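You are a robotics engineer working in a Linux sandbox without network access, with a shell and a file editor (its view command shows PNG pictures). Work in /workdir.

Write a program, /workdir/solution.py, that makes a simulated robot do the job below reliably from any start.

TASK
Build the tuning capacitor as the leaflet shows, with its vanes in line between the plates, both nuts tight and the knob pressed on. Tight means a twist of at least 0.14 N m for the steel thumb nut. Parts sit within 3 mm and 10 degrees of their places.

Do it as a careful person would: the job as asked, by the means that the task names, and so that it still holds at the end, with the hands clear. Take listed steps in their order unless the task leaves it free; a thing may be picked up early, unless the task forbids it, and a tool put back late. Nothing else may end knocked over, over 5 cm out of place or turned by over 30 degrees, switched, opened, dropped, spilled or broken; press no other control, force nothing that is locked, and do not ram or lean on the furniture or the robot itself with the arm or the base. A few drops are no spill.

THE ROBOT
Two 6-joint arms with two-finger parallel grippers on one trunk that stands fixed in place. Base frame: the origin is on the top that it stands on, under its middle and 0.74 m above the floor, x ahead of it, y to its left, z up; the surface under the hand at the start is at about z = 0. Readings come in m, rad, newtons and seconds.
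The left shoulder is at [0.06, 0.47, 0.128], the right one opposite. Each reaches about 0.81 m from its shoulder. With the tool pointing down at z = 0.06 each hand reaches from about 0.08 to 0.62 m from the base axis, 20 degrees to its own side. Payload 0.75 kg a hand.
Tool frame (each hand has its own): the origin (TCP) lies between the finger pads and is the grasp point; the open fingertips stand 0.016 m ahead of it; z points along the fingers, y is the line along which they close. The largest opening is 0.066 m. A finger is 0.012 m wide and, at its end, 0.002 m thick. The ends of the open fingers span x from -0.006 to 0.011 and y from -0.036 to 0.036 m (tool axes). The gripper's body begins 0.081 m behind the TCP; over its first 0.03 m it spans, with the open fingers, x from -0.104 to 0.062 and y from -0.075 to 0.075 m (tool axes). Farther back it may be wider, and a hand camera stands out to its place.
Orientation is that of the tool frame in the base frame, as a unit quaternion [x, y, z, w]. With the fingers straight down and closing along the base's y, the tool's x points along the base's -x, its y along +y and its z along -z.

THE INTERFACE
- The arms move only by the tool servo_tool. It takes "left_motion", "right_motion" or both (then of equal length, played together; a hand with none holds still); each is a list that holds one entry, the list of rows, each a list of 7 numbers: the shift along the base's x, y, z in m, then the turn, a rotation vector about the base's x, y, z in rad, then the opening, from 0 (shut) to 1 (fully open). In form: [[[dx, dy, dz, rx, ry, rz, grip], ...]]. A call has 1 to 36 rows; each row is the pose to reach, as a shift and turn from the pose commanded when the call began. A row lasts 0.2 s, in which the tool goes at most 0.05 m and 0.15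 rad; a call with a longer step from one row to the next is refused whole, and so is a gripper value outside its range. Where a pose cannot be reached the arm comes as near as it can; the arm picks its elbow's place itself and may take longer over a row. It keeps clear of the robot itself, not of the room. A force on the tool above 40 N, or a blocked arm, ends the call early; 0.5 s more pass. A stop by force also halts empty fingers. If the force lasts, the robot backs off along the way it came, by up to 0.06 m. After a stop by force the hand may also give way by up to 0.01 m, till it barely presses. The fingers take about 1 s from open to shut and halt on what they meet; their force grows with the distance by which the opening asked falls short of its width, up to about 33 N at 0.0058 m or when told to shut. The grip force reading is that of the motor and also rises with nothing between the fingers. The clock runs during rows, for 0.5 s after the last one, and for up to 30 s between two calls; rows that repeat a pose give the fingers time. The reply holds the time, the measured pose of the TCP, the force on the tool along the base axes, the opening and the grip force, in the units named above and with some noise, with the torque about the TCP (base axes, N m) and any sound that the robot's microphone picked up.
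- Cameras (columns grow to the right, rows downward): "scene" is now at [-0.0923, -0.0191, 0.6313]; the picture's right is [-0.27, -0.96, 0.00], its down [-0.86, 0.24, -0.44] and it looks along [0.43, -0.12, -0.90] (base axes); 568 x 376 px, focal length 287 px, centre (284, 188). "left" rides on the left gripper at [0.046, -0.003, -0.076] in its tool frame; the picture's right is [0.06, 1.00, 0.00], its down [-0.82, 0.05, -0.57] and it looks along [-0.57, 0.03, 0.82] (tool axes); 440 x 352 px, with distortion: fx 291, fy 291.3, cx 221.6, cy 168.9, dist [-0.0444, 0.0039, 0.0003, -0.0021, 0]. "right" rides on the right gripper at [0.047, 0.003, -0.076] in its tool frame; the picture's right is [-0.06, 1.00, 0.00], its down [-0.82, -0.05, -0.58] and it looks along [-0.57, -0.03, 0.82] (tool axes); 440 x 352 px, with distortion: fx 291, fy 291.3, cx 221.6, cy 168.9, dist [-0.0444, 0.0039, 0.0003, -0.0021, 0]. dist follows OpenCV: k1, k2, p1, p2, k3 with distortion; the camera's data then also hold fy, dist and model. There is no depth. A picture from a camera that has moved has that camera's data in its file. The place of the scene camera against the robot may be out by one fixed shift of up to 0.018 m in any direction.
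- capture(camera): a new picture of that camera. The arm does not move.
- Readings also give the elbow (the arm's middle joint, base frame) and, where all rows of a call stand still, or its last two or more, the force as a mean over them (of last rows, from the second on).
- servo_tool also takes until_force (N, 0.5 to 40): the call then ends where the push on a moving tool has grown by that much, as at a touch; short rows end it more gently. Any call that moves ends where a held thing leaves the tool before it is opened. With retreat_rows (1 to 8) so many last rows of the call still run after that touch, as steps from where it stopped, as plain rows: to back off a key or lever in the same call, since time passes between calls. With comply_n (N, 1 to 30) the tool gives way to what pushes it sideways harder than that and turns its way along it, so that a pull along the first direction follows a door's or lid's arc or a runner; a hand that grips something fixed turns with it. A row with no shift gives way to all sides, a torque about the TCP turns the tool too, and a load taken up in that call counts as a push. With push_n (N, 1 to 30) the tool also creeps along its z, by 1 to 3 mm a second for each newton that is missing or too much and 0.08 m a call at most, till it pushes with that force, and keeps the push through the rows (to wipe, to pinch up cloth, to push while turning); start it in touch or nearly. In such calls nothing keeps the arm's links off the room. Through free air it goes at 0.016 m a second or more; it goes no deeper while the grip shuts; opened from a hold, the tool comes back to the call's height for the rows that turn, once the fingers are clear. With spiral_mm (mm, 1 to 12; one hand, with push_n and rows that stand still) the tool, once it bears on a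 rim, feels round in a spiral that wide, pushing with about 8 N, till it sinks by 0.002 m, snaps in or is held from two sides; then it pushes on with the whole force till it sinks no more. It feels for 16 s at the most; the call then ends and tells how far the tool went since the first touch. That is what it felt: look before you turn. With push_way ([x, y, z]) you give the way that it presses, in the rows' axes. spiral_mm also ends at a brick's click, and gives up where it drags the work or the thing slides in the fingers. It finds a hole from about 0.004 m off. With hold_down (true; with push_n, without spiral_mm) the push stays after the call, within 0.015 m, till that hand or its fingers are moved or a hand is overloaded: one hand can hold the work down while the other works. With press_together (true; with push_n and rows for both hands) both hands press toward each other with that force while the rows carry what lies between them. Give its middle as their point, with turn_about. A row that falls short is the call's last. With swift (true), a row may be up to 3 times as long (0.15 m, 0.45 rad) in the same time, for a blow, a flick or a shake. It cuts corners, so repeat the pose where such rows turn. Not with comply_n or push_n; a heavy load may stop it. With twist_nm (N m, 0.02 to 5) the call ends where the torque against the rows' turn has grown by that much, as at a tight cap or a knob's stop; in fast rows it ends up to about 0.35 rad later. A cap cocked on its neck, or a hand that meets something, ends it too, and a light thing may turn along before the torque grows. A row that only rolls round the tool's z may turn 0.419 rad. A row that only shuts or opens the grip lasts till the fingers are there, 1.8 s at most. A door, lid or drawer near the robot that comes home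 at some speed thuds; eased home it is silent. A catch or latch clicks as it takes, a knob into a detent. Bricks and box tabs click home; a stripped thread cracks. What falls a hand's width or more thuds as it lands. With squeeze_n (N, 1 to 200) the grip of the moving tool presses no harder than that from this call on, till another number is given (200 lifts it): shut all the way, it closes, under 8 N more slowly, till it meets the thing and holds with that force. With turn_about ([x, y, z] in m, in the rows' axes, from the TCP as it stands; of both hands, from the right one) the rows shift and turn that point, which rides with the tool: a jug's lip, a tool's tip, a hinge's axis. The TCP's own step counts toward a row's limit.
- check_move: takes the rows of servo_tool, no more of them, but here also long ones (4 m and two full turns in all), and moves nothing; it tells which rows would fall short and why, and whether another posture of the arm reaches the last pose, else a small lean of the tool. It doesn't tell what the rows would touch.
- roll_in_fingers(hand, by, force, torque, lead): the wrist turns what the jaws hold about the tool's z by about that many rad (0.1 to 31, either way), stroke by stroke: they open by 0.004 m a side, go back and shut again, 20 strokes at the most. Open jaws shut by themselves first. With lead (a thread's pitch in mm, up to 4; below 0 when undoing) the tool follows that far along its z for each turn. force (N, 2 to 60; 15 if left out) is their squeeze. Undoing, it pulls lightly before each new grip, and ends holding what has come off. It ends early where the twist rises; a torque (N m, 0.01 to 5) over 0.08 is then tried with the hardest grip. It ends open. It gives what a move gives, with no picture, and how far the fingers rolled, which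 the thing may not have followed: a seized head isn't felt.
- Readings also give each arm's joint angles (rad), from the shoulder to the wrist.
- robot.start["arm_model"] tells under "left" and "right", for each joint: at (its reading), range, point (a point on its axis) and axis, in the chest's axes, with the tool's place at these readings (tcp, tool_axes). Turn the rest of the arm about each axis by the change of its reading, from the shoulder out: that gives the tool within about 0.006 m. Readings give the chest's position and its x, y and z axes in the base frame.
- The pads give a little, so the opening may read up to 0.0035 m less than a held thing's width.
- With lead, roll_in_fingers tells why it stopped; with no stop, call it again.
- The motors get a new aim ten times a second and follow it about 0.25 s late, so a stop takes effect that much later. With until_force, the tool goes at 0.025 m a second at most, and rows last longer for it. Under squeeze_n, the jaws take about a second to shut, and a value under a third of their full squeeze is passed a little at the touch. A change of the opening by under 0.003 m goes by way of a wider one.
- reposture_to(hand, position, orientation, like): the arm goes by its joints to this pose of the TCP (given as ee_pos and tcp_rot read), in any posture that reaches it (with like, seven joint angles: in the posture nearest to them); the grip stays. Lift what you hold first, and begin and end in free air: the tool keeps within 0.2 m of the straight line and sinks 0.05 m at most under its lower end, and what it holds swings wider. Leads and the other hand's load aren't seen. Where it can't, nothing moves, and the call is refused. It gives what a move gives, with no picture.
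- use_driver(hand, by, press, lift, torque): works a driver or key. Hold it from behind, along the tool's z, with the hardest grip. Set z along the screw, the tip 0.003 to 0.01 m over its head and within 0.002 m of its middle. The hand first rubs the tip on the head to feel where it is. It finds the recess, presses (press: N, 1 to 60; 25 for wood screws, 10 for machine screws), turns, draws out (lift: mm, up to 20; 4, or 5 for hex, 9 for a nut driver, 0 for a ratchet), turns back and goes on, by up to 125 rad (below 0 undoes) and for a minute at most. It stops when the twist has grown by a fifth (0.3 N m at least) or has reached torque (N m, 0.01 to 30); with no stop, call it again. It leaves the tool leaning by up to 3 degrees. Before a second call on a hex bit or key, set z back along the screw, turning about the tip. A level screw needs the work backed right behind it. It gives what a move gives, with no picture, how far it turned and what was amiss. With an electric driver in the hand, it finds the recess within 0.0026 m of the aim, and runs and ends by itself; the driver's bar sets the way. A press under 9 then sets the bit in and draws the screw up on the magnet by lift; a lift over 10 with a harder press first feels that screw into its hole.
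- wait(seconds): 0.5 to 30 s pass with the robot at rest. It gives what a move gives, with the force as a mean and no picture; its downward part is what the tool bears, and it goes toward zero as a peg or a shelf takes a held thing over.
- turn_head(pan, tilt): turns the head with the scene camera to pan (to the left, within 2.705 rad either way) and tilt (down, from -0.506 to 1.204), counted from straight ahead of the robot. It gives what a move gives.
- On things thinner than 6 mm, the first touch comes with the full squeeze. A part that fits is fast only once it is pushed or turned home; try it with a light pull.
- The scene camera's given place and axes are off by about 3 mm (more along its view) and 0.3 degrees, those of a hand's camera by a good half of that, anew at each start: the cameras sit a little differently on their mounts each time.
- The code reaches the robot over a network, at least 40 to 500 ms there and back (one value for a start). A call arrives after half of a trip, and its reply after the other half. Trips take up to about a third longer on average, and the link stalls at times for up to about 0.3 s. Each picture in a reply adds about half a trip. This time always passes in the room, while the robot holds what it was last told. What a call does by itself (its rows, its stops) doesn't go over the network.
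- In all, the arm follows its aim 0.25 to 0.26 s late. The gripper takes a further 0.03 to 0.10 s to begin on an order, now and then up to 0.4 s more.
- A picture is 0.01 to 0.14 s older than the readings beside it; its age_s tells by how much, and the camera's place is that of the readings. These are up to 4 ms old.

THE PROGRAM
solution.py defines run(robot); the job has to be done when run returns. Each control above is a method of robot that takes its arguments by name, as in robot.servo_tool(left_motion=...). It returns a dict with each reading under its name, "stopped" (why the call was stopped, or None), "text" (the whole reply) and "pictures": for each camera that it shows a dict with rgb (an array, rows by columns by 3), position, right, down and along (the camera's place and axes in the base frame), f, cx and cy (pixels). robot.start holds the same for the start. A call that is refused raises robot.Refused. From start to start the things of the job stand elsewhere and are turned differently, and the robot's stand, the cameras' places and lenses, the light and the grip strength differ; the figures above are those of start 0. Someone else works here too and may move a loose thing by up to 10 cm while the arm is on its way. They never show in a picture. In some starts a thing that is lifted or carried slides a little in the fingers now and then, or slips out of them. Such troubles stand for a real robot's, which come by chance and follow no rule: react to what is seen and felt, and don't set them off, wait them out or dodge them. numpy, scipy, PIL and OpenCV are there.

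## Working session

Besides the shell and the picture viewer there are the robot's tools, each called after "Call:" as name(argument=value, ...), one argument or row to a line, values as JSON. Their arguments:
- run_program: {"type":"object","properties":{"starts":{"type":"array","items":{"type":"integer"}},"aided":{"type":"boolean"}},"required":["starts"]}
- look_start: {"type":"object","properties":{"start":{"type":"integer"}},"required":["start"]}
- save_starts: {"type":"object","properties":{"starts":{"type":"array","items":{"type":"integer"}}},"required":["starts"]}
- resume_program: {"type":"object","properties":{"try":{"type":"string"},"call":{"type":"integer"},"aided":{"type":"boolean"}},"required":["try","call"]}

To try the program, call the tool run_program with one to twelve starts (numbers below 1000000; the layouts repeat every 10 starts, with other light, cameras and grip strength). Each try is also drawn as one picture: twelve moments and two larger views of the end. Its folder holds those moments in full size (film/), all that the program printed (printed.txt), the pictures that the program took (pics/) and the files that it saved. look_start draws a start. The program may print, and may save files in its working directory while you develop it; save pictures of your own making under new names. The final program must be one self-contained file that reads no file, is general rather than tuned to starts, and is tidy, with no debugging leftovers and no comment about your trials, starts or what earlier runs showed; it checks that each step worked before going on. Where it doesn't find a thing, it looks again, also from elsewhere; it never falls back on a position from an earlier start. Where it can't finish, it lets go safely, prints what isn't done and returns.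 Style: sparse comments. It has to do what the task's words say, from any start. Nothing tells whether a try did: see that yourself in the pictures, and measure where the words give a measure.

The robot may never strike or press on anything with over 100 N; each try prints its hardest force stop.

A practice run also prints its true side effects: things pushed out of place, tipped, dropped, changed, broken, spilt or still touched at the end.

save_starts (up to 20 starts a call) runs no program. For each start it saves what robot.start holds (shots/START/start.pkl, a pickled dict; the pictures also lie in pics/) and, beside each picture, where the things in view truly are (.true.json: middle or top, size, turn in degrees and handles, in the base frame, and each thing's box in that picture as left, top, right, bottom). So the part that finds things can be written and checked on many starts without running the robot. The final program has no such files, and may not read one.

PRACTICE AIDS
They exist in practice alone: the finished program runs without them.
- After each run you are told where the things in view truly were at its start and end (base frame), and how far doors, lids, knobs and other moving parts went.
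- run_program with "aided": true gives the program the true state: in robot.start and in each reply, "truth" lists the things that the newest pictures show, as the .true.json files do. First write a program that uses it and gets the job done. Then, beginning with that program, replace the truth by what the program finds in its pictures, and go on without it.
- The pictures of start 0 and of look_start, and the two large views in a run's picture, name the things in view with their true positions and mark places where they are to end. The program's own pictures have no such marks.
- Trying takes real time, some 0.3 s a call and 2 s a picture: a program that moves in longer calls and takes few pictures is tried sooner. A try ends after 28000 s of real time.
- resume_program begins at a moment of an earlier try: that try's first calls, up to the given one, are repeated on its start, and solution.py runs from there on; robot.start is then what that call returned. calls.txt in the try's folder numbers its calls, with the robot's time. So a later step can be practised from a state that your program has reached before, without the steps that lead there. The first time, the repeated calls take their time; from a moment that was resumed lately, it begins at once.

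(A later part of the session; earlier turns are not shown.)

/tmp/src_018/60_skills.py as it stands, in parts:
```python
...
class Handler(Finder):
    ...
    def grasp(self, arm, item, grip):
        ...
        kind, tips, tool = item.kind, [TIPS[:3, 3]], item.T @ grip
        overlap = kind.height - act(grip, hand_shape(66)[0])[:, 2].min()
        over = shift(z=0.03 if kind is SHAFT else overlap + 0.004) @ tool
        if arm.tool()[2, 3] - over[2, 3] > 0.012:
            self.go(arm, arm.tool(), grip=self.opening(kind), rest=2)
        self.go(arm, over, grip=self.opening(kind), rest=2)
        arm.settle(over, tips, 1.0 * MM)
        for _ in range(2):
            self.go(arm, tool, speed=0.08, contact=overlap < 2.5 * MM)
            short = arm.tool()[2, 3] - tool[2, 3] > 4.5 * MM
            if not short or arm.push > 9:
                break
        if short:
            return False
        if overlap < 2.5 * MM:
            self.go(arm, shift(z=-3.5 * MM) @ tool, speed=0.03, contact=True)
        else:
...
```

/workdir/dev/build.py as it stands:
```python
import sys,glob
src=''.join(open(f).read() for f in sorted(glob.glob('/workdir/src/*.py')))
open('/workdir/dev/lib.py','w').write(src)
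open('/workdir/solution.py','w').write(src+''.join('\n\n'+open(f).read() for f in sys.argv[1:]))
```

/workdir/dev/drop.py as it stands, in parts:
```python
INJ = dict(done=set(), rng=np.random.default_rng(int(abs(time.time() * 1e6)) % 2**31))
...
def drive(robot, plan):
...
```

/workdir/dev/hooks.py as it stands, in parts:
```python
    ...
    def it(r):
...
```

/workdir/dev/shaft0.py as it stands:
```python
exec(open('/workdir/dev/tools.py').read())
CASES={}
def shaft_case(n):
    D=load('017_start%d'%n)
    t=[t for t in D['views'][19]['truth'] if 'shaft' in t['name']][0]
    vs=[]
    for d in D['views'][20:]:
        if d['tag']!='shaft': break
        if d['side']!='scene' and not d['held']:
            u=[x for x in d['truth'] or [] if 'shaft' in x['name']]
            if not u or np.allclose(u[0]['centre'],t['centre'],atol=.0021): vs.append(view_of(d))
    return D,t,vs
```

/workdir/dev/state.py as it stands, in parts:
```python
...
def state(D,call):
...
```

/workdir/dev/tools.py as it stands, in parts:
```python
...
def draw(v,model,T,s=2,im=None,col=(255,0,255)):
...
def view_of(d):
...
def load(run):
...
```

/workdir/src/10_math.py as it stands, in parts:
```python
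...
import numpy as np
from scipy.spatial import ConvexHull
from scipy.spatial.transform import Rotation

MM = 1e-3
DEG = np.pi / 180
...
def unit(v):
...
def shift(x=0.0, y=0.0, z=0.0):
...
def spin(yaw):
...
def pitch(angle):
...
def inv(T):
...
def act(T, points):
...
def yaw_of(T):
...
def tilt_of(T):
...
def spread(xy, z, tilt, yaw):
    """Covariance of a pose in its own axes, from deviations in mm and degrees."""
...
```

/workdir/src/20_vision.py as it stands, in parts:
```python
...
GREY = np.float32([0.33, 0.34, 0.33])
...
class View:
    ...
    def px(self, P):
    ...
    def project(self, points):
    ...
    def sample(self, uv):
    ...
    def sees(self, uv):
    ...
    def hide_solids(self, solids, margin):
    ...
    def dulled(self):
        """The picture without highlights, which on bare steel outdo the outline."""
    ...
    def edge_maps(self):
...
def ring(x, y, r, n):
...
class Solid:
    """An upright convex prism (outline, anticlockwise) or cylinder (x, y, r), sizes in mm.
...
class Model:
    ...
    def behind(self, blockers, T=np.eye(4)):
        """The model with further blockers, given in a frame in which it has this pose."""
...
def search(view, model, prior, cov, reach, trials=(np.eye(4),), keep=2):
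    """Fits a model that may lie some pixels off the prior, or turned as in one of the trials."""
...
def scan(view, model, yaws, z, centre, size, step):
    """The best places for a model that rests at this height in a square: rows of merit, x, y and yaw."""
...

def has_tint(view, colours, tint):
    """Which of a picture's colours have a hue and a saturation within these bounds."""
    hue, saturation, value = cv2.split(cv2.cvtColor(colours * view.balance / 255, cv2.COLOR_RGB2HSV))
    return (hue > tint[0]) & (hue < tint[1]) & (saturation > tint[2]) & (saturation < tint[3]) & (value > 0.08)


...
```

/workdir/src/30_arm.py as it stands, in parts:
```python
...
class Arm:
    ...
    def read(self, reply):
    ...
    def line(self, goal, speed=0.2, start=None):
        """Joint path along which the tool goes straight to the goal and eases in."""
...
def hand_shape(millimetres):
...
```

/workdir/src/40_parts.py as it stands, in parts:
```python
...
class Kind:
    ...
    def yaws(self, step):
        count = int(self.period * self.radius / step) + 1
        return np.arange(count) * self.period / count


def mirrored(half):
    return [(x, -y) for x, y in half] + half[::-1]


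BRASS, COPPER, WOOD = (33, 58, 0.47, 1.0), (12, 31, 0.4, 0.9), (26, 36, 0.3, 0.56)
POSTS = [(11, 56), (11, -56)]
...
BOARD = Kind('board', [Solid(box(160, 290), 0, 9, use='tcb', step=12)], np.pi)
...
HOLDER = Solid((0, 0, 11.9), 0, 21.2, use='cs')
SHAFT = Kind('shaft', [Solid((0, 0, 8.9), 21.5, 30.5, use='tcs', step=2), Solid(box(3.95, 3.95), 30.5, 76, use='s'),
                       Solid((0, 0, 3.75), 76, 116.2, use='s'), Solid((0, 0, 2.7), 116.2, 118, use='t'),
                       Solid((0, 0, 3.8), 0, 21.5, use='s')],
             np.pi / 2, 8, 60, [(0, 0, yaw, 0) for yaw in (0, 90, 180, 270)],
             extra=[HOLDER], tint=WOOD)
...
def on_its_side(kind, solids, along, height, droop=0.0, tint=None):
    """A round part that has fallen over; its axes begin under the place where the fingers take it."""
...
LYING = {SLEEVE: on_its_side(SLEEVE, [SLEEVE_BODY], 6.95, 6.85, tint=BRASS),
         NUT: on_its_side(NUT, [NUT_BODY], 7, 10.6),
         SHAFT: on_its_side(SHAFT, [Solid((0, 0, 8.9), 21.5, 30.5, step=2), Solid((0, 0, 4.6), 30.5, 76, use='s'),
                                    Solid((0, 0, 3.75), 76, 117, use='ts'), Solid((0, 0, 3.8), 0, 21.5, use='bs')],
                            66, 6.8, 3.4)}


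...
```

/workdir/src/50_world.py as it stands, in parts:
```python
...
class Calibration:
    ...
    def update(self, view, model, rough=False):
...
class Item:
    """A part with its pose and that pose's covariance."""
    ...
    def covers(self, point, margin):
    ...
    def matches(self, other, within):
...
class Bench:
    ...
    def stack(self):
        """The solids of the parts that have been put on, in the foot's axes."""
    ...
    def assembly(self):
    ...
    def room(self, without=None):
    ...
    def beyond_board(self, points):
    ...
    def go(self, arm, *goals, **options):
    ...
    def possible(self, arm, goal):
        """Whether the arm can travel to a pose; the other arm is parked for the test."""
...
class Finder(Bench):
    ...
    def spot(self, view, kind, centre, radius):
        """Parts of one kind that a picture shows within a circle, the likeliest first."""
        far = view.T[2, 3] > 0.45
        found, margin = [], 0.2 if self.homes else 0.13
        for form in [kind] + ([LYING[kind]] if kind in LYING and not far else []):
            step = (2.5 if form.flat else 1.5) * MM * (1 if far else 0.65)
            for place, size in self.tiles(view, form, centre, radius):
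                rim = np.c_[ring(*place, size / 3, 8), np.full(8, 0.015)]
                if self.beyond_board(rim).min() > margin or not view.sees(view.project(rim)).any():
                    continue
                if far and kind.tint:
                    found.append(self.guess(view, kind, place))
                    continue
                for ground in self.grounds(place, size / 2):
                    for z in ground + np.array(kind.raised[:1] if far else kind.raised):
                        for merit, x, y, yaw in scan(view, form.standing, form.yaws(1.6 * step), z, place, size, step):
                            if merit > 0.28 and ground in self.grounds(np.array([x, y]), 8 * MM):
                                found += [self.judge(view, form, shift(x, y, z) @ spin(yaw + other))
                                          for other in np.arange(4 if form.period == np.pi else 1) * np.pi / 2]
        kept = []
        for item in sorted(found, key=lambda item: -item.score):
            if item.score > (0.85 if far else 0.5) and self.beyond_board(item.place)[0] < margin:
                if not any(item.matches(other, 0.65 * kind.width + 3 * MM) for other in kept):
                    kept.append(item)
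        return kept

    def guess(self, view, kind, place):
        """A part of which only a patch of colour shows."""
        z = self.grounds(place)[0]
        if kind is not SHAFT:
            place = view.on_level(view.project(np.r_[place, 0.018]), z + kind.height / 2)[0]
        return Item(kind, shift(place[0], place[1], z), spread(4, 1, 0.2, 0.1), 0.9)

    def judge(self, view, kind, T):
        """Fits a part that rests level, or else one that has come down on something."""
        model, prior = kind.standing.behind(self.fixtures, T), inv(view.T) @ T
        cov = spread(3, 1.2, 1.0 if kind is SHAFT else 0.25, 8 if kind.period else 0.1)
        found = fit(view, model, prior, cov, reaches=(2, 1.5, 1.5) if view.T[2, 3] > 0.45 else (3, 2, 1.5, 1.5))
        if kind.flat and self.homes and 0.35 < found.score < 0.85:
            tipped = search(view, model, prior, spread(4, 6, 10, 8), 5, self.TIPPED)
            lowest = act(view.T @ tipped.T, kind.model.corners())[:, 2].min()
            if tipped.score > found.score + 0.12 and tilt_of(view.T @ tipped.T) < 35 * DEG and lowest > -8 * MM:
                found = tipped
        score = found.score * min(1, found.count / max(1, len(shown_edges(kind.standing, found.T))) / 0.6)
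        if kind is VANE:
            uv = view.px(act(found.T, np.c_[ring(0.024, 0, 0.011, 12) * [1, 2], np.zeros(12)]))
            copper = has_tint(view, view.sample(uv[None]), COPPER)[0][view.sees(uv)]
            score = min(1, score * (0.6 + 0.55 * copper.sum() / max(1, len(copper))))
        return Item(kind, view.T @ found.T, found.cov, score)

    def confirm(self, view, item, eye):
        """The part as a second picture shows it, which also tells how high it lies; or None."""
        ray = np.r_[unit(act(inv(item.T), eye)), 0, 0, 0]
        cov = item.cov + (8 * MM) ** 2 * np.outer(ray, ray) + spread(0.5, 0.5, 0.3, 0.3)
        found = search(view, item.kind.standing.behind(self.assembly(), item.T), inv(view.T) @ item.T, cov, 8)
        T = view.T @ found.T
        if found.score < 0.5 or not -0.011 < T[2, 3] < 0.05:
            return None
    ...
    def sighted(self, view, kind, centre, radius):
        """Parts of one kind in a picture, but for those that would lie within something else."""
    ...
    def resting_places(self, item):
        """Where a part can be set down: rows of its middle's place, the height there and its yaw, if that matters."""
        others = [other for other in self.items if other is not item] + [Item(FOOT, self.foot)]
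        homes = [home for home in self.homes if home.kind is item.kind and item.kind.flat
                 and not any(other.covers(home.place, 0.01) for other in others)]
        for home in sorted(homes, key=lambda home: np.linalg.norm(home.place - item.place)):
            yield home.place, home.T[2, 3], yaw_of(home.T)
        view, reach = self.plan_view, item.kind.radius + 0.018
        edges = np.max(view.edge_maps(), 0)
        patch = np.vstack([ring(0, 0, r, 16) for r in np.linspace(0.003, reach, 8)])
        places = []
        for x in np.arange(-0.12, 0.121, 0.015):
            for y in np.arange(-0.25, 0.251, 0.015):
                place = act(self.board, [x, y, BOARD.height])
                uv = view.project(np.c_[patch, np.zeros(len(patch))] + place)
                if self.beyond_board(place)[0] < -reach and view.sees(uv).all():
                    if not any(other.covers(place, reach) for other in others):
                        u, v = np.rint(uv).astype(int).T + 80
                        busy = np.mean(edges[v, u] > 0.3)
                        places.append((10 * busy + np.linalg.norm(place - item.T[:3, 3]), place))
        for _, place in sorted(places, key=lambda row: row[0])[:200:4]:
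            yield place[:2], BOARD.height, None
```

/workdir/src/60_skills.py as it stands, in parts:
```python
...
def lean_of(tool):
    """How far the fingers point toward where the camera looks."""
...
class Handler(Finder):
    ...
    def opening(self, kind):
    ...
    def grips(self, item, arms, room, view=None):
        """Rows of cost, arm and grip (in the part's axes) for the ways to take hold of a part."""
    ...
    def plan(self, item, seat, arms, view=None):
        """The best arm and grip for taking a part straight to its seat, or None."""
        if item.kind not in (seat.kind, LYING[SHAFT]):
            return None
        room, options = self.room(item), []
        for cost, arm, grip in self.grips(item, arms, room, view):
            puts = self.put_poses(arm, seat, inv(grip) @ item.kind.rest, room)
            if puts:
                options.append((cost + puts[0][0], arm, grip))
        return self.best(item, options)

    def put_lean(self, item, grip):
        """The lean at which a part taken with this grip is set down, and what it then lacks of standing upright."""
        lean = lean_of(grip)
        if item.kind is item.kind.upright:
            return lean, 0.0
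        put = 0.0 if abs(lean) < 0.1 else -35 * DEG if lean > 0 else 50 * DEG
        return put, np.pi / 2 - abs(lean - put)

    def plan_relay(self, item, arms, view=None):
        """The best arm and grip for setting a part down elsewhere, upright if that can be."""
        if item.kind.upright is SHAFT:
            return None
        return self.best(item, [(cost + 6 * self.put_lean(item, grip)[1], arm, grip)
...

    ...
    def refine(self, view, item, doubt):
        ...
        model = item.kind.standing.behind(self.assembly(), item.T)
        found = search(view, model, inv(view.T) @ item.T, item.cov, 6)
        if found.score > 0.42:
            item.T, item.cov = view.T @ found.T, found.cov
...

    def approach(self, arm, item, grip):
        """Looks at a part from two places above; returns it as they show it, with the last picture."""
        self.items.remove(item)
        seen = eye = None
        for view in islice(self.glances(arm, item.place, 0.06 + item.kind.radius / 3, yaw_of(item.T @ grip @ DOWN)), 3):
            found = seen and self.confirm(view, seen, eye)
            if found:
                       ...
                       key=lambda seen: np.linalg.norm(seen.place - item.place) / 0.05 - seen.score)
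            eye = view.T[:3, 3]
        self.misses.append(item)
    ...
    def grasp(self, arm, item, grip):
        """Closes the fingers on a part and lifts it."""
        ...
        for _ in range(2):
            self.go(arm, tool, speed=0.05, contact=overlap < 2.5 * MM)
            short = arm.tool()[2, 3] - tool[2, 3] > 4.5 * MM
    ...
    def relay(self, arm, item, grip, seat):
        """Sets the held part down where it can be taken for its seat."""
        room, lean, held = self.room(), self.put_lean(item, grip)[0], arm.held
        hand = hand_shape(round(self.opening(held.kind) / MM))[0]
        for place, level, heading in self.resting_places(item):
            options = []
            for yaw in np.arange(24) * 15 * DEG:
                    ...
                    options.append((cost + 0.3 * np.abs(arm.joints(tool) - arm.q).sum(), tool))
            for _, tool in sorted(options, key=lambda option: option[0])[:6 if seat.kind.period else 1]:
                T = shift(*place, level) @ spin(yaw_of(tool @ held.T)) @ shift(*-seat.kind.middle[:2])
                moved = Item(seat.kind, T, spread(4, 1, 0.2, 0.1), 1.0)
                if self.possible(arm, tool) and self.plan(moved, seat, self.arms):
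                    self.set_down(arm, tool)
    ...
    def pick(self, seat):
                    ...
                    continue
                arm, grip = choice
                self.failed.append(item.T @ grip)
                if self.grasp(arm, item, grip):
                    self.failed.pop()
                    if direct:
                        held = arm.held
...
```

```bash
cd /workdir; python3 - <<'EOF'
def sub(p,a,b):
    s=open(p).read(); assert s.count(a)==1,(p,a,s.count(a)); open(p,'w').write(s.replace(a,b))
sub('src/40_parts.py','''         SHAFT: on_its_side(SHAFT, [Solid((0, 0, 8.9), 21.5, 30.5, step=2), Solid((0, 0, 4.6), 30.5, 76, use='s'),
                                    Solid((0, 0, 3.75), 76, 117, use='ts'), Solid((0, 0, 3.8), 0, 21.5, use='bs')],
                            66, 6.8, 3.4)}
''','''         SHAFT: on_its_side(SHAFT, [Solid((0, 0, 8.4), 22, 31, use='tbs', step=2), Solid((0, 0, 5), 31, 76, use='s'),
                                    Solid((0, 0, 3.5), 76, 116.4, use='ts'), Solid((0, 0, 3.7), 0, 22, use='bs')],
                            66, 6.8, 3.4)}
FALLEN_SHAFT = LYING[SHAFT]
''')
sub('src/40_parts.py','''        return np.arange(count) * self.period / count
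''','''        return np.arange(count) * self.period / count

    def shown_in(self, view):
        return view.dulled() if self is FALLEN_SHAFT else view
''')
sub('src/20_vision.py','''def has_tint(''','''def bright_share(view, T, stations, radii):
    """How much of a rod along the z of this pose (camera axes) is brighter than what lies on both sides of it."""
    P = act(T, np.outer(stations, [0, 0, 1]))
    aside = unit(np.cross(P, T[:3, 2])) * (radii[:, None] + 2 * MM)
    uv = view.px(np.stack([P, P + aside, P - aside]))
    middle, left, right = view.sample(uv) @ GREY
    seen = view.sees(uv).all(0)
    return ((middle / np.maximum(left, right).clip(1) - 1) / 0.1).clip(0, 1)[seen].sum() / max(10, seen.sum())


def has_tint(''')
p='src/50_world.py'
sub(p,'''            step = (2.5 if form.flat else 1.5) * MM * (1 if far else 0.65)
''','''            step, shown = (2.5 if form.flat else 1.5) * MM * (1 if far else 0.65), form.shown_in(view)
''')
sub(p,"scan(view, form.standing, form.yaws","scan(shown, form.standing, form.yaws")
sub(p,"self.judge(view, form, shift(x, y, z)","self.judge(shown, form, shift(x, y, z)")
sub(p,'''        return Item(kind, view.T @ found.T, found.cov, score)

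    def confirm(self, view, item, eye):
        """The part as a second picture shows it, which also tells how high it lies; or None."""
        ray = np.r_[unit(act(inv(item.T), eye)), 0, 0, 0]
        cov = item.cov + (8 * MM) ** 2 * np.outer(ray, ray) + spread(0.5, 0.5, 0.3, 0.3)
        found = search(view, item.kind.standing.behind(self.assembly(), item.T), inv(view.T) @ item.T, cov, 8)
        T = view.T @ found.T
''','''        if kind is FALLEN_SHAFT:
            stations = np.arange(3, 115, 2)
            radii = np.interp(stations, [21, 22, 31, 32, 76, 77], [4, 9, 9, 5.5, 5.5, 4])
            score = min(1, score * (0.3 + bright_share(view, found.T @ kind.rest, stations * MM, radii * MM)))
        return Item(kind, view.T @ found.T, found.cov, score)

    def confirm(self, view, item, first):
        """The part as a second picture shows it, which also tells how high it lies; or None."""
        T, cov, view = item.T, item.cov, item.kind.shown_in(view)
        model = item.kind.standing.behind(self.assembly(), T)
        if item.kind is FALLEN_SHAFT:
            prior = inv(first.T) @ shift(*T[:3, 3]) @ spin(yaw_of(T))
            found = search(first.dulled(), model, prior, spread(5, 6, (0.1, 10), 4), 8, self.TIPPED[:5], 5)
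            T, cov = first.T @ found.T, found.cov + spread(0, 0, (0, 3), 0)
        ray = np.r_[unit(act(inv(T), first.T[:3, 3])), 0, 0, 0]
        found = search(view, model, inv(view.T) @ T, cov + (8 * MM) ** 2 * np.outer(ray, ray) + spread(0.5, 0.5, 0.3, 0.3), 8)
        T = view.T @ found.T
''')
p='src/60_skills.py'
sub(p,"LYING[SHAFT]","FALLEN_SHAFT")
sub(p,"seen = eye = None","seen = first = None")
sub(p,"self.confirm(view, seen, eye)","self.confirm(view, seen, first)")
sub(p,"eye = view.T[:3, 3]","first = view")
sub(p,"found = search(view, model, inv(view.T) @ item.T, item.cov, 6)","found = search(item.kind.shown_in(view), model, inv(view.T) @ item.T, item.cov, 6)")
EOF
cat > dev/shaft1.py <<'EOF'
__name__='x'; exec(open('/workdir/dev/state.py').read())
src=open('/workdir/dev/shaft0.py').read(); exec(src[src.index('CASES'):])
def builder(D):
    h=state(D,D['views'][19]['call']); it=[i for i in h.items if i.kind is SHAFT][0]
    h.items.remove(it); h.fixtures.append((HOLDER,it.T)); return h,it
def desc(i):
    if i is None: return None
    W=i.T@i.kind.rest; return '%s(%d,%d,%.1f y%d t%d %.2f)'%(i.kind.name[:3],*act(W,[0,0,.059])*1e3,yaw_of(i.T)/DEG,tilt_of(W)/DEG,i.score)
EOF
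cat > /tmp/s8.py <<'EOF'
exec(open('/workdir/dev/shaft1.py').read())
import time
for n in map(int,sys.argv[1:]):
    D,t,vs=shaft_case(n); h,it=builder(D); print(n,t['centre'],t['tilt'])
    seen=[]
    for v in vs[:6]:
        t0=time.time(); r=h.sighted(v,SHAFT,np.array(t['centre'][:2])+[.03,.02],0.11); print('  v',v.id,*map(desc,r),'%.0fs'%(time.time()-t0))
        if r: seen.append((v,r[0]))
    for (a,i),(b,_) in zip(seen,seen[1:]):
        print('     confirm',a.id,b.id,'base %d'%(np.linalg.norm(a.T[:3,3]-b.T[:3,3])*1e3),desc(h.confirm(b,i,a)))
EOF
(python3 /tmp/s8.py 20 21 22 24 > /tmp/o1 2>&1 & python3 /tmp/s8.py 25 27 28 29 > /tmp/o2 2>&1; wait); cat /tmp/o1 /tmp/o2
```

```text
20 [0.395, -0.235, 0.013] 100
  v 20 3s
  v 22 1s
  v 23 0s
  v 24 0s
21 [0.405, -0.153, 0.007] 93
  v 20 3s
  v 22 1s
  v 23 0s
  v 24 0s
22 [0.264, -0.192, 0.024] 101
  v 20 5s
  v 21 lyi(262,-197,19.3 y-175 t100 0.66) 4s
  v 22 lyi(266,-196,16.2 y-173 t93 0.66) 2s
  v 23 lyi(263,-196,22.3 y-174 t101 0.60) 4s
  v 25 lyi(272,-196,16.2 y-173 t93 0.68) 4s
  v 26 6s
     confirm 21 22 base 55 lyi(262,-197,12.8 y-174 t100 0.53)
     confirm 22 23 base 84 None
     confirm 23 25 base 200 lyi(263,-197,23.7 y-175 t102 0.64)
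24 [0.31, -0.171, 0.031] 109
  v 20 lyi(307,-164,16.5 y159 t93 0.58) 5s
  v 22 lyi(307,-166,16.3 y156 t93 0.70) 2s
  v 23 lyi(303,-179,16.2 y143 t93 0.99) lyi(298,-172,22.1 y142 t92 0.84) lyi(281,-158,22.1 y149 t106 0.61) 3s
  v 24 1s
     confirm 20 22 base 136 lyi(303,-170,29.9 y153 t100 0.62)
     confirm 22 23 base 291 None
25 [0.251, -0.205, 0.016] 93
  v 20 lyi(236,-207,16.3 y18 t93 0.62) lyi(258,-200,16.4 y22 t93 0.60) lyi(269,-195,16.3 y21 t93 0.55) 5s
  v 21 lyi(254,-204,16.6 y-162 t93 0.53) 4s
  v 22 lyi(255,-204,16.2 y-156 t93 0.51) 5s
  v 24 lyi(253,-202,16.6 y-159 t93 0.96) 5s
  v 25 lyi(253,-201,16.1 y-159 t93 1.00) lyi(259,-199,16.3 y20 t93 0.57) 5s
  v 26 lyi(289,-190,16.3 y-158 t93 0.54) 2s
     confirm 20 21 base 93 None
     confirm 21 22 base 54 lyi(253,-202,16.6 y-159 t93 0.93)
     confirm 22 24 base 68 lyi(252,-203,18.4 y-159 t94 1.00)
     confirm 24 25 base 220 lyi(253,-201,16.0 y-159 t93 1.00)
     confirm 25 26 base 54 lyi(253,-202,16.3 y-159 t93 1.00)
27 [0.276, -0.179, 0.016] 93
  v 20 lyi(277,-177,14.6 y-107 t93 0.88) 5s
  v 22 lyi(277,-176,15.9 y66 t93 0.66) 4s
  v 23 3s
  v 24 1s
  v 25 1s
  v 26 0s
     confirm 20 22 base 131 None
28 [0.281, -0.221, 0.016] 93
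  v 20 lyi(282,-219,15.8 y-63 t93 0.90) 4s
  v 21 lyi(282,-219,16.0 y-63 t93 0.93) 4s
  v 22 lyi(282,-220,16.5 y-63 t93 1.00) lyi(294,-247,16.2 y-65 t93 0.57) 6s
  v 23 lyi(282,-220,16.4 y-63 t93 1.00) 3s
  v 24 lyi(282,-220,16.4 y-63 t93 0.79) lyi(280,-216,16.3 y116 t93 0.56) 2s
  v 26 lyi(282,-218,15.8 y-63 t93 0.90) 4s
     confirm 20 21 base 104 lyi(282,-219,16.1 y-63 t93 0.93)
     confirm 21 22 base 56 lyi(282,-220,16.6 y-63 t93 1.00)
     confirm 22 23 base 14 lyi(282,-220,16.5 y-63 t93 1.00)
     confirm 23 24 base 54 lyi(280,-216,3.6 y-63 t99 0.71)
     confirm 24 26 base 99 None
29 [0.25, -0.17, 0.016] 93
  v 20 lyi(244,-167,15.3 y-170 t93 0.76) 3s
  v 22 lyi(243,-169,16.1 y-171 t93 0.93) 4s
  v 23 lyi(244,-169,15.6 y-170 t93 0.86) lyi(249,-168,15.8 y8 t93 0.62) 3s
  v 24 lyi(244,-169,15.3 y-171 t93 0.85) 2s
  v 25 3s
  v 26 lyi(231,-170,16.2 y-169 t93 0.53) 2s
     confirm 20 22 base 127 lyi(243,-169,16.0 y-171 t93 0.92)
     confirm 22 23 base 217 lyi(244,-169,15.6 y-170 t93 0.85)
     confirm 23 24 base 53 lyi(241,-170,8.3 y-171 t85 0.68)
     confirm 24 26 base 224 lyi(244,-169,13.5 y-170 t88 0.66)
```

```bash
cd /workdir; python3 -c "import scipy; print(scipy.__version__)"; cp src/60_skills.py /tmp/60_keep.py; cp /tmp/src_018/{10_math,20_vision,40_parts,50_world}.py src/; python3 - <<'EOF'
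def sub(p,a,b):
    s=open(p).read(); assert s.count(a)==1,(p,a,s.count(a)); open(p,'w').write(s.replace(a,b))
sub('src/10_math.py',"from scipy.spatial import ConvexHull\n","from scipy.optimize import differential_evolution\nfrom scipy.spatial import ConvexHull\n")
p='src/40_parts.py'
sub(p,'''                            66, 6.8, 3.4)}
''','''                            66, 6.8, 3.4)}
FALLEN_SHAFT = LYING[SHAFT]


class ShaftShape:
    """Matches a fallen shaft as a bright shape on darker ground, since its highlights mislead edge fits.

    A placing is the x and y of the place where the fingers take it, its yaw, and how far its top end dips.
    """
    SUPPORTS = np.array([(-66, 3.8), (-44, 8.9), (-35, 8.9), (51, 3.7)]) * MM
    PROFILE = np.array([(-67, -1), (-66, 3.8), (-45, 3.8), (-44, 8.9), (-35, 8.9), (-34, 4.9), (10, 4.9), (11, 3.6),
                        (51, 3.6), (52, -1)]) * MM

    def __init__(self, views, ground):
        self.views, self.ground = views, ground
        along, aside = (axis.ravel() * MM for axis in np.meshgrid(np.arange(-71, 57, 2), np.arange(-12, 12.1, 1.5)))
        out = np.abs(aside) - np.interp(along, *self.PROFILE.T)
        near = out < 4.5 * MM
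        self.points, inside = np.c_[along, aside][near], out[near] < 0
        self.weights = np.where(inside, 1 / inside.sum(), -1 / (~inside).sum())
        self.maps = []
        for view in views:
            brighter = (view.img @ GREY) / (cv2.medianBlur(view.rgb, 61) @ GREY).clip(1)
            bright = ((brighter - 0.92) / 0.2).clip(0, 1) * has_tint(view, view.img, STEEL)
            self.maps.append(np.where(view.free > 0, bright, 0.3).astype(np.float32))

    def axes(self, x, y, yaw, dip):
        z = self.ground(np.c_[x, y]) + (self.SUPPORTS[:, 1] + np.outer(np.sin(dip), self.SUPPORTS[:, 0])).max(1)
        return np.c_[x, y, z], np.c_[np.cos(yaw) * np.cos(dip), np.sin(yaw) * np.cos(dip), -np.sin(dip)]

    def merit(self, placings, stride=1):
        origin, along = self.axes(*placings)
        total = 0
        for view, bright in zip(self.views, self.maps):
            aside = unit(np.cross(along, origin - view.T[:3, 3]))
            uv = np.float32(view.project(origin[:, None] + self.points[::stride] @ np.stack([along, aside], 1)))
            total += cv2.remap(bright, uv, None, cv2.INTER_LINEAR, borderValue=0.3) @ self.weights[::stride] * stride
        return total / len(self.views) - 0.1 * np.abs(placings[3] - 3.4 * DEG)

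    def find(self, centre, radius):
        """The pose of the fallen shaft within a square, and how well it matches."""
        low, high = np.r_[centre - radius, -4.0, -0.4], np.r_[centre + radius, 4.0, 0.4]
        tries = np.random.default_rng(0).uniform(low, high, (50000, 4))
        merits = np.concatenate([self.merit(some.T, 7) for some in np.split(tries, 25)])
        found = []
        for start in tries[np.argsort(-merits)[:3]]:
            for back in (0, np.pi):
                middle = np.r_[start[:2], start[2] + back, 0]
                span = np.array([0.04, 0.04, 0.25, 0.4])
                found.append(differential_evolution(lambda placings: -self.merit(placings), np.c_[middle - span, middle + span],
                                                    maxiter=60, seed=0, polish=False, updating='deferred', vectorized=True))
        best = min(found, key=lambda result: result.fun)
        origin = self.axes(*best.x[:, None])[0][0]
        T = shift(*origin) @ spin(best.x[2]) @ pitch(np.pi / 2 + best.x[3]) @ shift(z=self.SUPPORTS[0, 0])
        return T @ inv(FALLEN_SHAFT.rest), -best.fun
''')
sub(p,"BRASS, COPPER, WOOD = (33, 58, 0.47, 1.0), (12, 31, 0.4, 0.9), (26, 36, 0.3, 0.56)","BRASS, COPPER, WOOD, STEEL = (33, 58, 0.47, 1.0), (12, 31, 0.4, 0.9), (26, 36, 0.3, 0.56), (-1, 361, -1, 0.22)")
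EOF
cat > /tmp/s9.py <<'EOF'
exec(open('/workdir/dev/shaft1.py').read())
import time
for n in map(int,sys.argv[1:]):
    D,t,vs=shaft_case(n); h,it=builder(D); print(n,t['centre'],t['tilt'])
    seen=[]; g=lambda xy: BOARD.height*(h.beyond_board(xy)<0)
    for v in vs[:6]:
        v.hide_solids(h.assembly()+[(s,T) for s,T in h.fixtures if s is not HOLDER],2)
        t0=time.time(); T,m=ShaftShape([v],g).find(np.array(t['centre'][:2])+[.03,.02],0.11); r=Item(FALLEN_SHAFT,T,None,m); print('  v',v.id,desc(r),'%.0fs'%(time.time()-t0))
        if m>.3: seen.append((v,r))
    for (a,i),(b,_) in zip(seen,seen[1:]):
        T,m=ShaftShape([a,b],g).find(i.T[:2,3],0.03)
        print('     confirm',a.id,b.id,'base %d'%(np.linalg.norm(a.T[:3,3]-b.T[:3,3])*1e3),desc(Item(FALLEN_SHAFT,T,None,m)))
EOF
export OMP_NUM_THREADS=1; (python3 /tmp/s9.py 20 21 22 24 > /tmp/o1 2>&1 & python3 /tmp/s9.py 25 27 28 29 > /tmp/o2 2>&1; wait); cat /tmp/o1 /tmp/o2 | awk '{printf "%s%s", (/^[0-9]/?"\n":" |"), $0}' | sed 's/  */ /g; s/lyi//g; s/confirm/\n   C/g'
```

```text
1.16.1

20 [0.395, -0.235, 0.013] 100 | v 20 (402,-239,7.3 y-12 t93 0.35) 2s | v 22 (348,-141,35.3 y1 t112 0.33) 2s | v 23 (276,-76,16.3 y-88 t93 0.26) 2s | v 24 (297,-185,34.6 y7 t112 0.36) 2s | 
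   C 20 22 base 133 (402,-239,7.2 y-13 t93 0.18) | 
   C 22 24 base 80 (327,-134,16.2 y173 t93 0.16)
21 [0.405, -0.153, 0.007] 93 | v 20 (373,-172,34.8 y81 t112 0.56) 2s | v 22 (304,-126,16.2 y-2 t93 0.35) 2s | v 23 (303,-39,35.0 y52 t112 0.23) 2s | v 24 (295,-184,35.2 y7 t112 0.35) 2s | 
   C 20 22 base 137 (383,-158,17.7 y88 t103 0.27) | 
   C 22 24 base 86 (304,-126,16.4 y-2 t93 0.18)
22 [0.264, -0.192, 0.024] 101 | v 20 (267,-191,16.2 y-172 t93 0.56) 1s | v 21 (264,-196,24.3 y-175 t101 0.73) 1s | v 22 (265,-196,17.7 y-173 t94 0.47) 1s | v 23 (262,-193,16.2 y-172 t93 0.57) 1s | v 25 (271,-196,19.4 y-175 t96 0.77) 1s | v 26 (270,-196,17.9 y-175 t95 0.74) 1s | 
   C 20 21 base 142 (264,-196,24.5 y-175 t101 0.63) | 
   C 21 22 base 55 (264,-196,25.7 y-174 t102 0.59) | 
   C 22 23 base 84 (263,-196,23.8 y-174 t101 0.50) | 
   C 23 25 base 200 (264,-196,25.0 y-175 t102 0.64) | 
   C 25 26 base 55 (267,-196,22.2 y-175 t99 0.73)
24 [0.31, -0.171, 0.031] 109 | v 20 (309,-162,16.2 y159 t93 0.51) 1s | v 22 (289,-164,33.2 y164 t69 0.49) 1s | v 23 (319,-181,33.3 y129 t69 0.73) 1s | v 24 (289,-48,35.8 y-128 t67 0.50) 1s | 
   C 20 22 base 136 (308,-164,17.9 y159 t95 0.44) | 
   C 22 23 base 291 (301,-169,30.1 y151 t107 0.43) | 
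   C 23 24 base 353 (315,-183,26.2 y133 t77 0.35)
25 [0.251, -0.205, 0.016] 93 | v 20 (255,-200,16.2 y-159 t93 0.66) 2s | v 21 (256,-201,17.3 y-159 t94 0.73) 2s | v 22 (256,-201,16.2 y-159 t93 0.69) 2s | v 24 (256,-200,16.2 y-159 t93 0.72) 3s | v 25 (252,-202,16.6 y-159 t92 0.68) 1s | v 26 (252,-202,16.2 y-160 t93 0.70) 2s | 
   C 20 21 base 93 (254,-202,18.2 y-159 t95 0.67) | 
   C 21 22 base 54 (256,-201,16.3 y-159 t93 0.70) | 
   C 22 24 base 68 (255,-201,17.1 y-159 t94 0.69) | 
   C 24 25 base 220 (253,-201,17.5 y-159 t94 0.68) | 
   C 25 26 base 54 (252,-202,16.4 y-159 t93 0.68)
27 [0.276, -0.179, 0.016] 93 | v 20 (277,-176,17.2 y-107 t94 0.64) 1s | v 22 (286,-149,22.6 y-115 t82 0.55) 2s | v 23 (351,-215,35.3 y-61 t112 0.49) 2s | v 24 (298,-182,34.0 y10 t111 0.46) 1s | v 25 (154,-163,16.2 y-2 t93 0.22) 2s | v 26 (260,-28,16.7 y-103 t92 0.11) 2s | 
   C 20 22 base 131 (277,-178,17.7 y-108 t94 0.58) | 
   C 22 23 base 293 (277,-181,16.7 y-108 t92 0.49) | 
   C 23 24 base 361 (371,-231,16.4 y-84 t93 0.18)
28 [0.281, -0.221, 0.016] 93 | v 20 (281,-217,16.3 y-63 t93 0.80) 1s | v 21 (281,-217,16.3 y-63 t93 0.79) 1s | v 22 (280,-217,16.3 y-63 t93 0.72) 1s | v 23 (280,-216,16.3 y-63 t93 0.81) 1s | v 24 (404,-123,26.3 y-106 t67 0.52) 2s | v 26 (282,-218,16.2 y-63 t93 0.76) 2s | 
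   C 20 21 base 104 (281,-217,16.9 y-63 t94 0.79) | 
   C 21 22 base 56 (280,-217,16.3 y-63 t93 0.75) | 
   C 22 23 base 14 (280,-217,16.4 y-63 t93 0.76) | 
   C 23 24 base 54 (280,-217,16.2 y-63 t93 0.63) | 
   C 24 26 base 99 (386,-143,7.3 y90 t93 0.34)
29 [0.25, -0.17, 0.016] 93 | v 20 (245,-165,16.3 y-171 t93 0.55) 1s | v 22 (247,-168,20.4 y-171 t86 0.67) 1s | v 23 (243,-169,16.2 y-171 t93 0.68) 1s | v 24 (243,-169,16.4 y-171 t93 0.63) 2s | v 25 (273,-213,35.3 y-59 t112 0.37) 2s | v 26 (294,-179,35.8 y-165 t67 0.35) 2s | 
   C 20 22 base 127 (247,-167,20.0 y-170 t86 0.58) | 
   C 22 23 base 217 (245,-168,16.6 y-171 t93 0.67) | 
   C 23 24 base 53 (243,-169,16.3 y-171 t93 0.65) | 
   C 24 25 base 345 (245,-169,16.4 y-171 t93 0.42) | 
   C 25 26 base 364 (267,-225,19.9 y-43 t97 0.18)
```

```bash
cd /workdir; cp /tmp/src_018/60_skills.py src/; python3 - <<'EOF'
def sub(p,a,b):
    s=open(p).read(); assert s.count(a)==1,(p,a,s.count(a)); open(p,'w').write(s.replace(a,b))
p='src/40_parts.py'
sub(p,'''        near = out < 4.5 * MM
        self.points, inside = np.c_[along, aside][near], out[near] < 0
        self.weights = np.where(inside, 1 / inside.sum(), -1 / (~inside).sum())
''','''        telling = np.abs(along[:, None] - self.SUPPORTS[:, 0]).min(1) < 5.5 * MM
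        near = (out < 4.5 * MM) | telling & (np.abs(aside) < 9 * MM)
        self.points, inside, weights = np.c_[along, aside][near], out[near] < 0, 1 + 1.5 * telling[near]
        self.weights = weights / np.where(inside, weights[inside].sum(), -weights[~inside].sum())
''')
sub(p,"- 0.1 * np.abs(placings[3] - 3.4 * DEG)","- 0.04 * np.abs(placings[3] - 3.4 * DEG)")
p='src/60_skills.py'
sub(p,"self.go(arm, tool, speed=0.08, contact=overlap < 2.5 * MM)","self.go(arm, tool, speed=0.05, contact=overlap < 2.5 * MM)")
sub(p,"""                arm, grip = choice
                if self.grasp(arm, item, grip):
                    if direct:""","""                arm, grip = choice
                self.failed.append(item.T @ grip)
                if self.grasp(arm, item, grip):
                    self.failed.pop()
                    if direct:""")
sub(p,"""                self.failed.append(item.T @ grip)
                self.items.remove(item)
""","""                self.items.remove(item)
""")
sub(p,"LYING[SHAFT]","FALLEN_SHAFT")
sub(p,"seen = eye = None","seen = first = None")
sub(p,"self.confirm(view, seen, eye)","self.confirm(view, seen, first)")
sub(p,"eye = view.T[:3, 3]","first = view")
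EOF
export OMP_NUM_THREADS=1; (python3 /tmp/s9.py 21 22 24 > /tmp/o1 2>&1 & python3 /tmp/s9.py 25 27 29 > /tmp/o2 2>&1; wait); cat /tmp/o1 /tmp/o2 | awk '{printf "%s%s", (/^[0-9]/?"\n":" |"), $0}' | sed 's/  */ /g; s/lyi//g; s/confirm/\n   C/g; s/ [0-9]s//g'
cat > /tmp/s10.py <<'EOF'
exec(open('/workdir/dev/shaft1.py').read())
D=load('017_start28'); h,it=builder(D); S=h.todo[0]; h.make_way=lambda arm:None
for dip in (3.4,15):
  print('dip',dip)
  for yaw in range(-180,180,20):
    u=np.array([np.cos(yaw*DEG),np.sin(yaw*DEG)]); row=''
    for xy in [it.T[:2,3]+u*.06, it.T[:2,3]+u*.03+u[::-1]*[.025,-.025], it.T[:2,3]-u*.07,(.26,-.21),(.3,-.26)]:
        sh=ShaftShape([],lambda p:BOARD.height*(h.beyond_board(p)<0)); o=sh.axes(*np.array([*xy,yaw*DEG,dip*DEG])[:,None])[0][0]
        T=shift(*o)@spin(yaw*DEG)@pitch(np.pi/2+dip*DEG)@shift(z=-.066)@inv(FALLEN_SHAFT.rest); item=Item(FALLEN_SHAFT,T)
        r=h.plan(item,S,h.arms); g=h.grips(item,h.arms,h.room(item))
        row+='%8s'%('%s%d'%(r[0].side[0],round(lean_of(r[1])/DEG)) if r else 'relay' if g else '-')
    print('%5d'%yaw,row)
EOF
python3 /tmp/s10.py > /tmp/o3; paste <(sed -n 1,19p /tmp/o3) <(sed -n 20,38p /tmp/o3)
```

```text
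21 [0.405, -0.153, 0.007] 93 | v 20 (372,-172,35.2 y79 t112 0.52) | v 22 (302,-130,30.8 y1 t108 0.37) | v 23 (315,-41,35.3 y27 t112 0.29) | v 24 (293,-184,35.8 y-171 t67 0.34) | 
   C 20 22 base 137 (356,-135,29.9 y-2 t107 0.29) | 
   C 22 24 base 86 (301,-128,22.4 y-1 t99 0.18)
22 [0.264, -0.192, 0.024] 101 | v 20 (267,-193,17.4 y-172 t94 0.56) | v 21 (267,-195,31.1 y-175 t108 0.72) | v 22 (266,-196,27.1 y6 t76 0.39) | v 23 (263,-195,23.4 y-175 t100 0.57) | v 25 (270,-196,20.4 y-175 t97 0.77) | v 26 (267,-196,20.4 y-175 t97 0.74) | 
   C 20 21 base 142 (264,-196,24.7 y-175 t101 0.62) | 
   C 21 22 base 55 (264,-196,25.8 y-175 t103 0.51) | 
   C 22 23 base 84 (264,-196,24.5 y-174 t101 0.44) | 
   C 23 25 base 200 (264,-196,25.0 y-175 t102 0.65) | 
   C 25 26 base 55 (265,-196,23.6 y-175 t100 0.73)
24 [0.31, -0.171, 0.031] 109 | v 20 (310,-162,16.3 y160 t93 0.48) | v 22 (283,-162,35.8 y166 t67 0.48) | v 23 (318,-181,32.7 y130 t70 0.69) | v 24 (303,-28,26.7 y57 t103 0.50) | 
   C 20 22 base 136 (309,-164,17.6 y160 t90 0.39) | 
   C 22 23 base 291 (304,-170,30.2 y-28 t72 0.39) | 
   C 23 24 base 353 (317,-182,29.3 y132 t73 0.34)
25 [0.251, -0.205, 0.016] 93 | v 20 (255,-200,16.3 y-159 t93 0.61) | v 21 (256,-201,17.5 y-159 t94 0.72) | v 22 (256,-201,16.4 y-159 t93 0.67) | v 24 (256,-200,16.4 y-159 t93 0.68) | v 25 (252,-202,16.6 y-159 t92 0.69) | v 26 (252,-202,16.5 y-159 t93 0.66) | 
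   C 20 21 base 93 (254,-202,18.3 y-159 t95 0.64) | 
   C 21 22 base 54 (255,-201,17.0 y-159 t94 0.68) | 
   C 22 24 base 68 (255,-201,17.0 y-159 t94 0.67) | 
   C 24 25 base 220 (253,-201,17.9 y-159 t95 0.66) | 
   C 25 26 base 54 (252,-202,16.3 y-159 t93 0.67)
27 [0.276, -0.179, 0.016] 93 | v 20 (277,-176,17.9 y-107 t95 0.60) | v 22 (269,-174,35.7 y-122 t67 0.53) | v 23 (275,-185,16.6 y-107 t92 0.45) | v 24 (298,-182,33.8 y-170 t69 0.44) | v 25 (250,-83,35.7 y-123 t67 0.21) | v 26 (253,-28,32.3 y-110 t70 0.20) | 
   C 20 22 base 131 (278,-176,17.7 y-108 t94 0.53) | 
   C 22 23 base 293 (276,-180,17.3 y-109 t91 0.45) | 
   C 23 24 base 361 (276,-179,18.3 y70 t89 0.34)
29 [0.25, -0.17, 0.016] 93 | v 20 (263,-162,16.2 y12 t93 0.50) | v 22 (247,-168,25.6 y-171 t78 0.60) | v 23 (243,-168,16.2 y-171 t93 0.63) | v 24 (243,-169,17.3 y-171 t94 0.56) | v 25 (354,-199,28.3 y-73 t105 0.36) | v 26 (302,-179,35.3 y14 t112 0.39) | 
   C 20 22 base 127 (247,-168,20.4 y-169 t86 0.52) | 
   C 22 23 base 217 (245,-168,16.7 y-170 t93 0.59) | 
   C 23 24 base 53 (243,-169,16.3 y-171 t93 0.59) | 
   C 24 25 base 345 (245,-169,16.4 y-171 t92 0.40) | 
   C 25 26 base 364 (354,-199,28.2 y-73 t105 0.18)dip 3.4	dip 15
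 -180    relay     r32     r45     r45   relay	 -180    relay    r-22     r45     r32     r32
 -160      r45     r45    r-22     r45   relay	 -160      r45     r45     r45     r45     r45
 -140    relay   relay   relay   relay   relay	 -140    relay   relay   relay   relay   relay
 -120    relay   relay       -   relay   relay	 -120      r45   relay   relay   relay     r45
 -100      r32       -   relay     r45   relay	 -100      r32   relay       -     r32     r32
  -80      r32       -   relay     r32   relay	  -80      r32       -       -     r32     r32
  -60    relay     r32     r32     r32   relay	  -60    relay     r32     r32     r32     r32
  -40    relay     r32     r32     r32   relay	  -40    relay   relay     r32     r32     r32
  -20    relay   relay     r32     r32   relay	  -20    relay   relay     r32     r32     r32
    0     r-35     r32     r32     r32   relay	    0    relay   relay     r32     r32     r32
   20    relay   relay     r32     r32     r32	   20    relay   relay     r32     r32     r32
   40        -       -    r-22    r-22    r-22	   40    relay   relay    r-22    r-22   relay
   60        -   relay    r-22    r-35    r-22	   60    relay   relay     r32    r-22     r32
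   80        -    r-22     r32    r-22    r-35	   80        -    r-22     r32   relay     r32
  100        -     r32     r32    r-35   relay	  100        -     r32     r45    r-22     r45
  120    relay   relay     r45   relay   relay	  120    relay     r32     r45   relay     r32
  140    relay   relay   relay   relay   relay	  140    relay     r32     r45   relay     r45
  160    relay     r32       -    r-22   relay	  160    relay   relay     r45   relay     r45
```

```bash
cd /workdir; python3 - <<'EOF'
def sub(p,a,b):
    s=open(p).read(); assert s.count(a)==1,(p,a,s.count(a)); open(p,'w').write(s.replace(a,b))
p='src/40_parts.py'
sub(p,"1 + 1.5 * telling[near]","1 + 0.5 * telling[near]")
sub(p,"FALLEN_SHAFT = LYING[SHAFT]\n","""FALLEN_SHAFT = LYING[SHAFT]
FALLEN_SHAFT.grips += [shift(x * MM, 0, -0.06 * x * MM) @ grip for x in (-20, 20) for grip in FALLEN_SHAFT.grips[:2]]
""")
p='src/50_world.py'
sub(p,'''        for form in [kind] + ([LYING[kind]] if kind in LYING and not far else []):
''','''        for form in [kind] + ([LYING[kind]] if kind in LYING and not far else []):
            if form is FALLEN_SHAFT:
                found += [self.match_shaft([view], centre, radius)] if all(item.score < 0.55 for item in found) else []
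                continue
''')
sub(p,'''    def guess(self''','''    def match_shaft(self, views, centre, radius):
        T, merit = ShaftShape(views, lambda places: BOARD.height * (self.beyond_board(places) < 0)).find(centre, radius)
        return Item(FALLEN_SHAFT, T, spread(1, 1.5, (0.1, 2), 1), merit + 0.06)

    def guess(self''')
sub(p,'''    def confirm(self, view, item, eye):
        """The part as a second picture shows it, which also tells how high it lies; or None."""
        ray = np.r_[unit(act(inv(item.T), eye)), 0, 0, 0]
''','''    def confirm(self, view, item, first):
        """The part as a second picture shows it, which also tells how high it lies; or None."""
        if item.kind is FALLEN_SHAFT:
            found = self.match_shaft([first, view], item.T[:2, 3], 0.03)
            return found if found.score > 0.48 else None
        ray = np.r_[unit(act(inv(item.T), first.T[:3, 3])), 0, 0, 0]
''')
s=open(p).read()
sub(p,s[s.index("        view, reach = self.plan_view"):],'''        slender = item.kind is FALLEN_SHAFT
        view, reach = self.plan_view, 0.018 + (0 if slender else item.kind.radius)
        edges = np.max(view.edge_maps(), 0)
        patch = np.vstack([ring(0, 0, r, 16) for r in np.linspace(0.003, reach, 8)])

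        def busy(place):
            uv = view.project(np.c_[patch + place, np.full(len(patch), BOARD.height)])
            if self.beyond_board(place)[0] > -reach or not view.sees(uv).all():
                return 1.0
            u, v = np.rint(uv).astype(int).T + 80
            return max(np.mean(edges[v, u] > 0.3), *(other.covers(place, reach) for other in others))

        grid = np.stack(np.meshgrid(np.arange(-9, 10), np.arange(-18, 19)), -1) * 0.015 + self.board[:2, 3]
        shares, places = np.float32([[busy(place) for place in row] for row in grid]), []
        for heading in np.arange(9) * 20 * DEG if slender else [None]:
            end = np.rint([3.4 * np.cos(heading), 3.4 * np.sin(heading)] if slender else [0, 0]).astype(int)
            span = cv2.line(np.zeros((7, 7), np.uint8), (3 - end).tolist(), (3 + end).tolist(), 1)
            worst = cv2.dilate(shares, span, borderValue=1)
            places += [(10 * share + np.linalg.norm(place - item.place), place, heading)
                       for share, place in zip(worst[worst < 1], grid[worst < 1])]
        for _, place, heading in sorted(places, key=lambda row: row[0])[:400:4]:
            yield place, BOARD.height, heading
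''')
p='src/60_skills.py'
sub(p,"        if item.kind is item.kind.upright:\n            return lean, 0.0","        if item.kind in (item.kind.upright, FALLEN_SHAFT):\n            return lean, 0.0")
sub(p,"        if item.kind.upright is SHAFT:\n            return None","        if item.kind is SHAFT:\n            return None")
sub(p,'''        hand = hand_shape(round(self.opening(held.kind) / MM))[0]
''','''        hand = hand_shape(round(self.opening(held.kind) / MM))[0]
        kind = FALLEN_SHAFT if seat.kind is SHAFT else seat.kind
''')
sub(p,'''[:6 if seat.kind.period else 1]:
                T = shift(*place, level) @ spin(yaw_of(tool @ held.T)) @ shift(*-seat.kind.middle[:2])
                moved = Item(seat.kind, T, spread(4, 1, 0.2, 0.1), 1.0)
                if self.possible(arm, tool) and self.plan(moved, seat, self.arms):''','''[:6 if kind.period else 1]:
                T = shift(*place, level) @ spin(yaw_of(tool @ held.T)) @ shift(*-kind.middle[:2])
                moved = Item(kind, T, spread(4, 1, 0.2, 0.1), 1.0)
                if self.plan(moved, seat, self.arms) and self.possible(arm, tool):''')
EOF
cat > /tmp/s11.py <<'EOF'
exec(open('/workdir/dev/shaft1.py').read())
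import time
for n in map(int,sys.argv[1:]):
    D=load('017_start%d'%n); h,it=builder(D); S=h.todo[0]; h.make_way=lambda arm:None
    h.plan_view=view_of(D['views'][19]); h.set_down=lambda arm,tool:None
    yaw=(-130,130,10,170,-50)[n%5]; u=np.array([np.cos(yaw*DEG),np.sin(yaw*DEG)]); xy=it.T[:2,3]+u*.07
    item=Item(FALLEN_SHAFT,shift(*xy,.009)@spin(yaw*DEG)); t0=time.time()
    r=h.plan_relay(item,h.arms)
    if not r: print(n,'no grip'); continue
    arm,grip=r; arm.held=Item(FALLEN_SHAFT,inv(grip))
    try: h.relay(arm,item,grip,S); m=h.items[-1]; p=h.plan(m,S,h.arms); print(n,arm.side,round(lean_of(grip)/DEG),desc(m),p[0].side,round(lean_of(p[1])/DEG),'%.0fs'%(time.time()-t0))
    except Trouble as t: print(n,t,'%.0fs'%(time.time()-t0)); continue
    v=h.plan_view; im=draw(v,m.kind.model,inv(v.T)@m.T,2); c=(v.project([.22,-.12,0])*2).astype(int); cv2.imwrite('/tmp/r%d.png'%n,im[c[1]-170:c[1]+170,c[0]-250:c[0]+250,::-1])
EOF
export OMP_NUM_THREADS=1; rm -f /tmp/r2?.png; (python3 /tmp/s11.py 20 21 22 23 24 > /tmp/o1 2>&1 & python3 /tmp/s11.py 25 26 27 28 29 > /tmp/o2 2>&1; wait); cat /tmp/o1 /tmp/o2
```

```text
20 right 0 lyi(279,-200,16.2 y-99 t93 1.00) right 32 3s
21 right 0 lyi(285,-173,16.2 y80 t93 1.00) right 32 3s
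22 right 0 lyi(322,-253,16.2 y-19 t93 1.00) right 32 4s
23 right 0 lyi(284,-172,16.2 y80 t93 1.00) right 32 3s
24 right 0 lyi(184,56,16.2 y0 t93 1.00) left -35 3s
25 right 0 lyi(248,44,16.2 y0 t93 1.00) left -35 4s
26 right 0 lyi(250,-228,16.2 y-100 t93 1.00) right 32 3s
27 right 0 lyi(132,54,16.2 y-180 t93 1.00) right 32 3s
28 right 0 lyi(160,-197,16.2 y180 t93 1.00) right 32 3s
29 right 0 lyi(139,56,16.2 y-180 t93 1.00) right 32 3s
```

```bash
cd /workdir; cat > dev/t_shaft.py <<'EOF'
def run(robot):
    INJ.update(steps={0}, aside=INJ['rng'].choice([0, 0, .004, .02]))
    print('aside', INJ['aside'])
    drive(robot, install_next)
EOF
python3 dev/build.py dev/hooks.py dev/drop.py dev/t_shaft.py && python3 -c "import solution"
```

```text
(no output)
```

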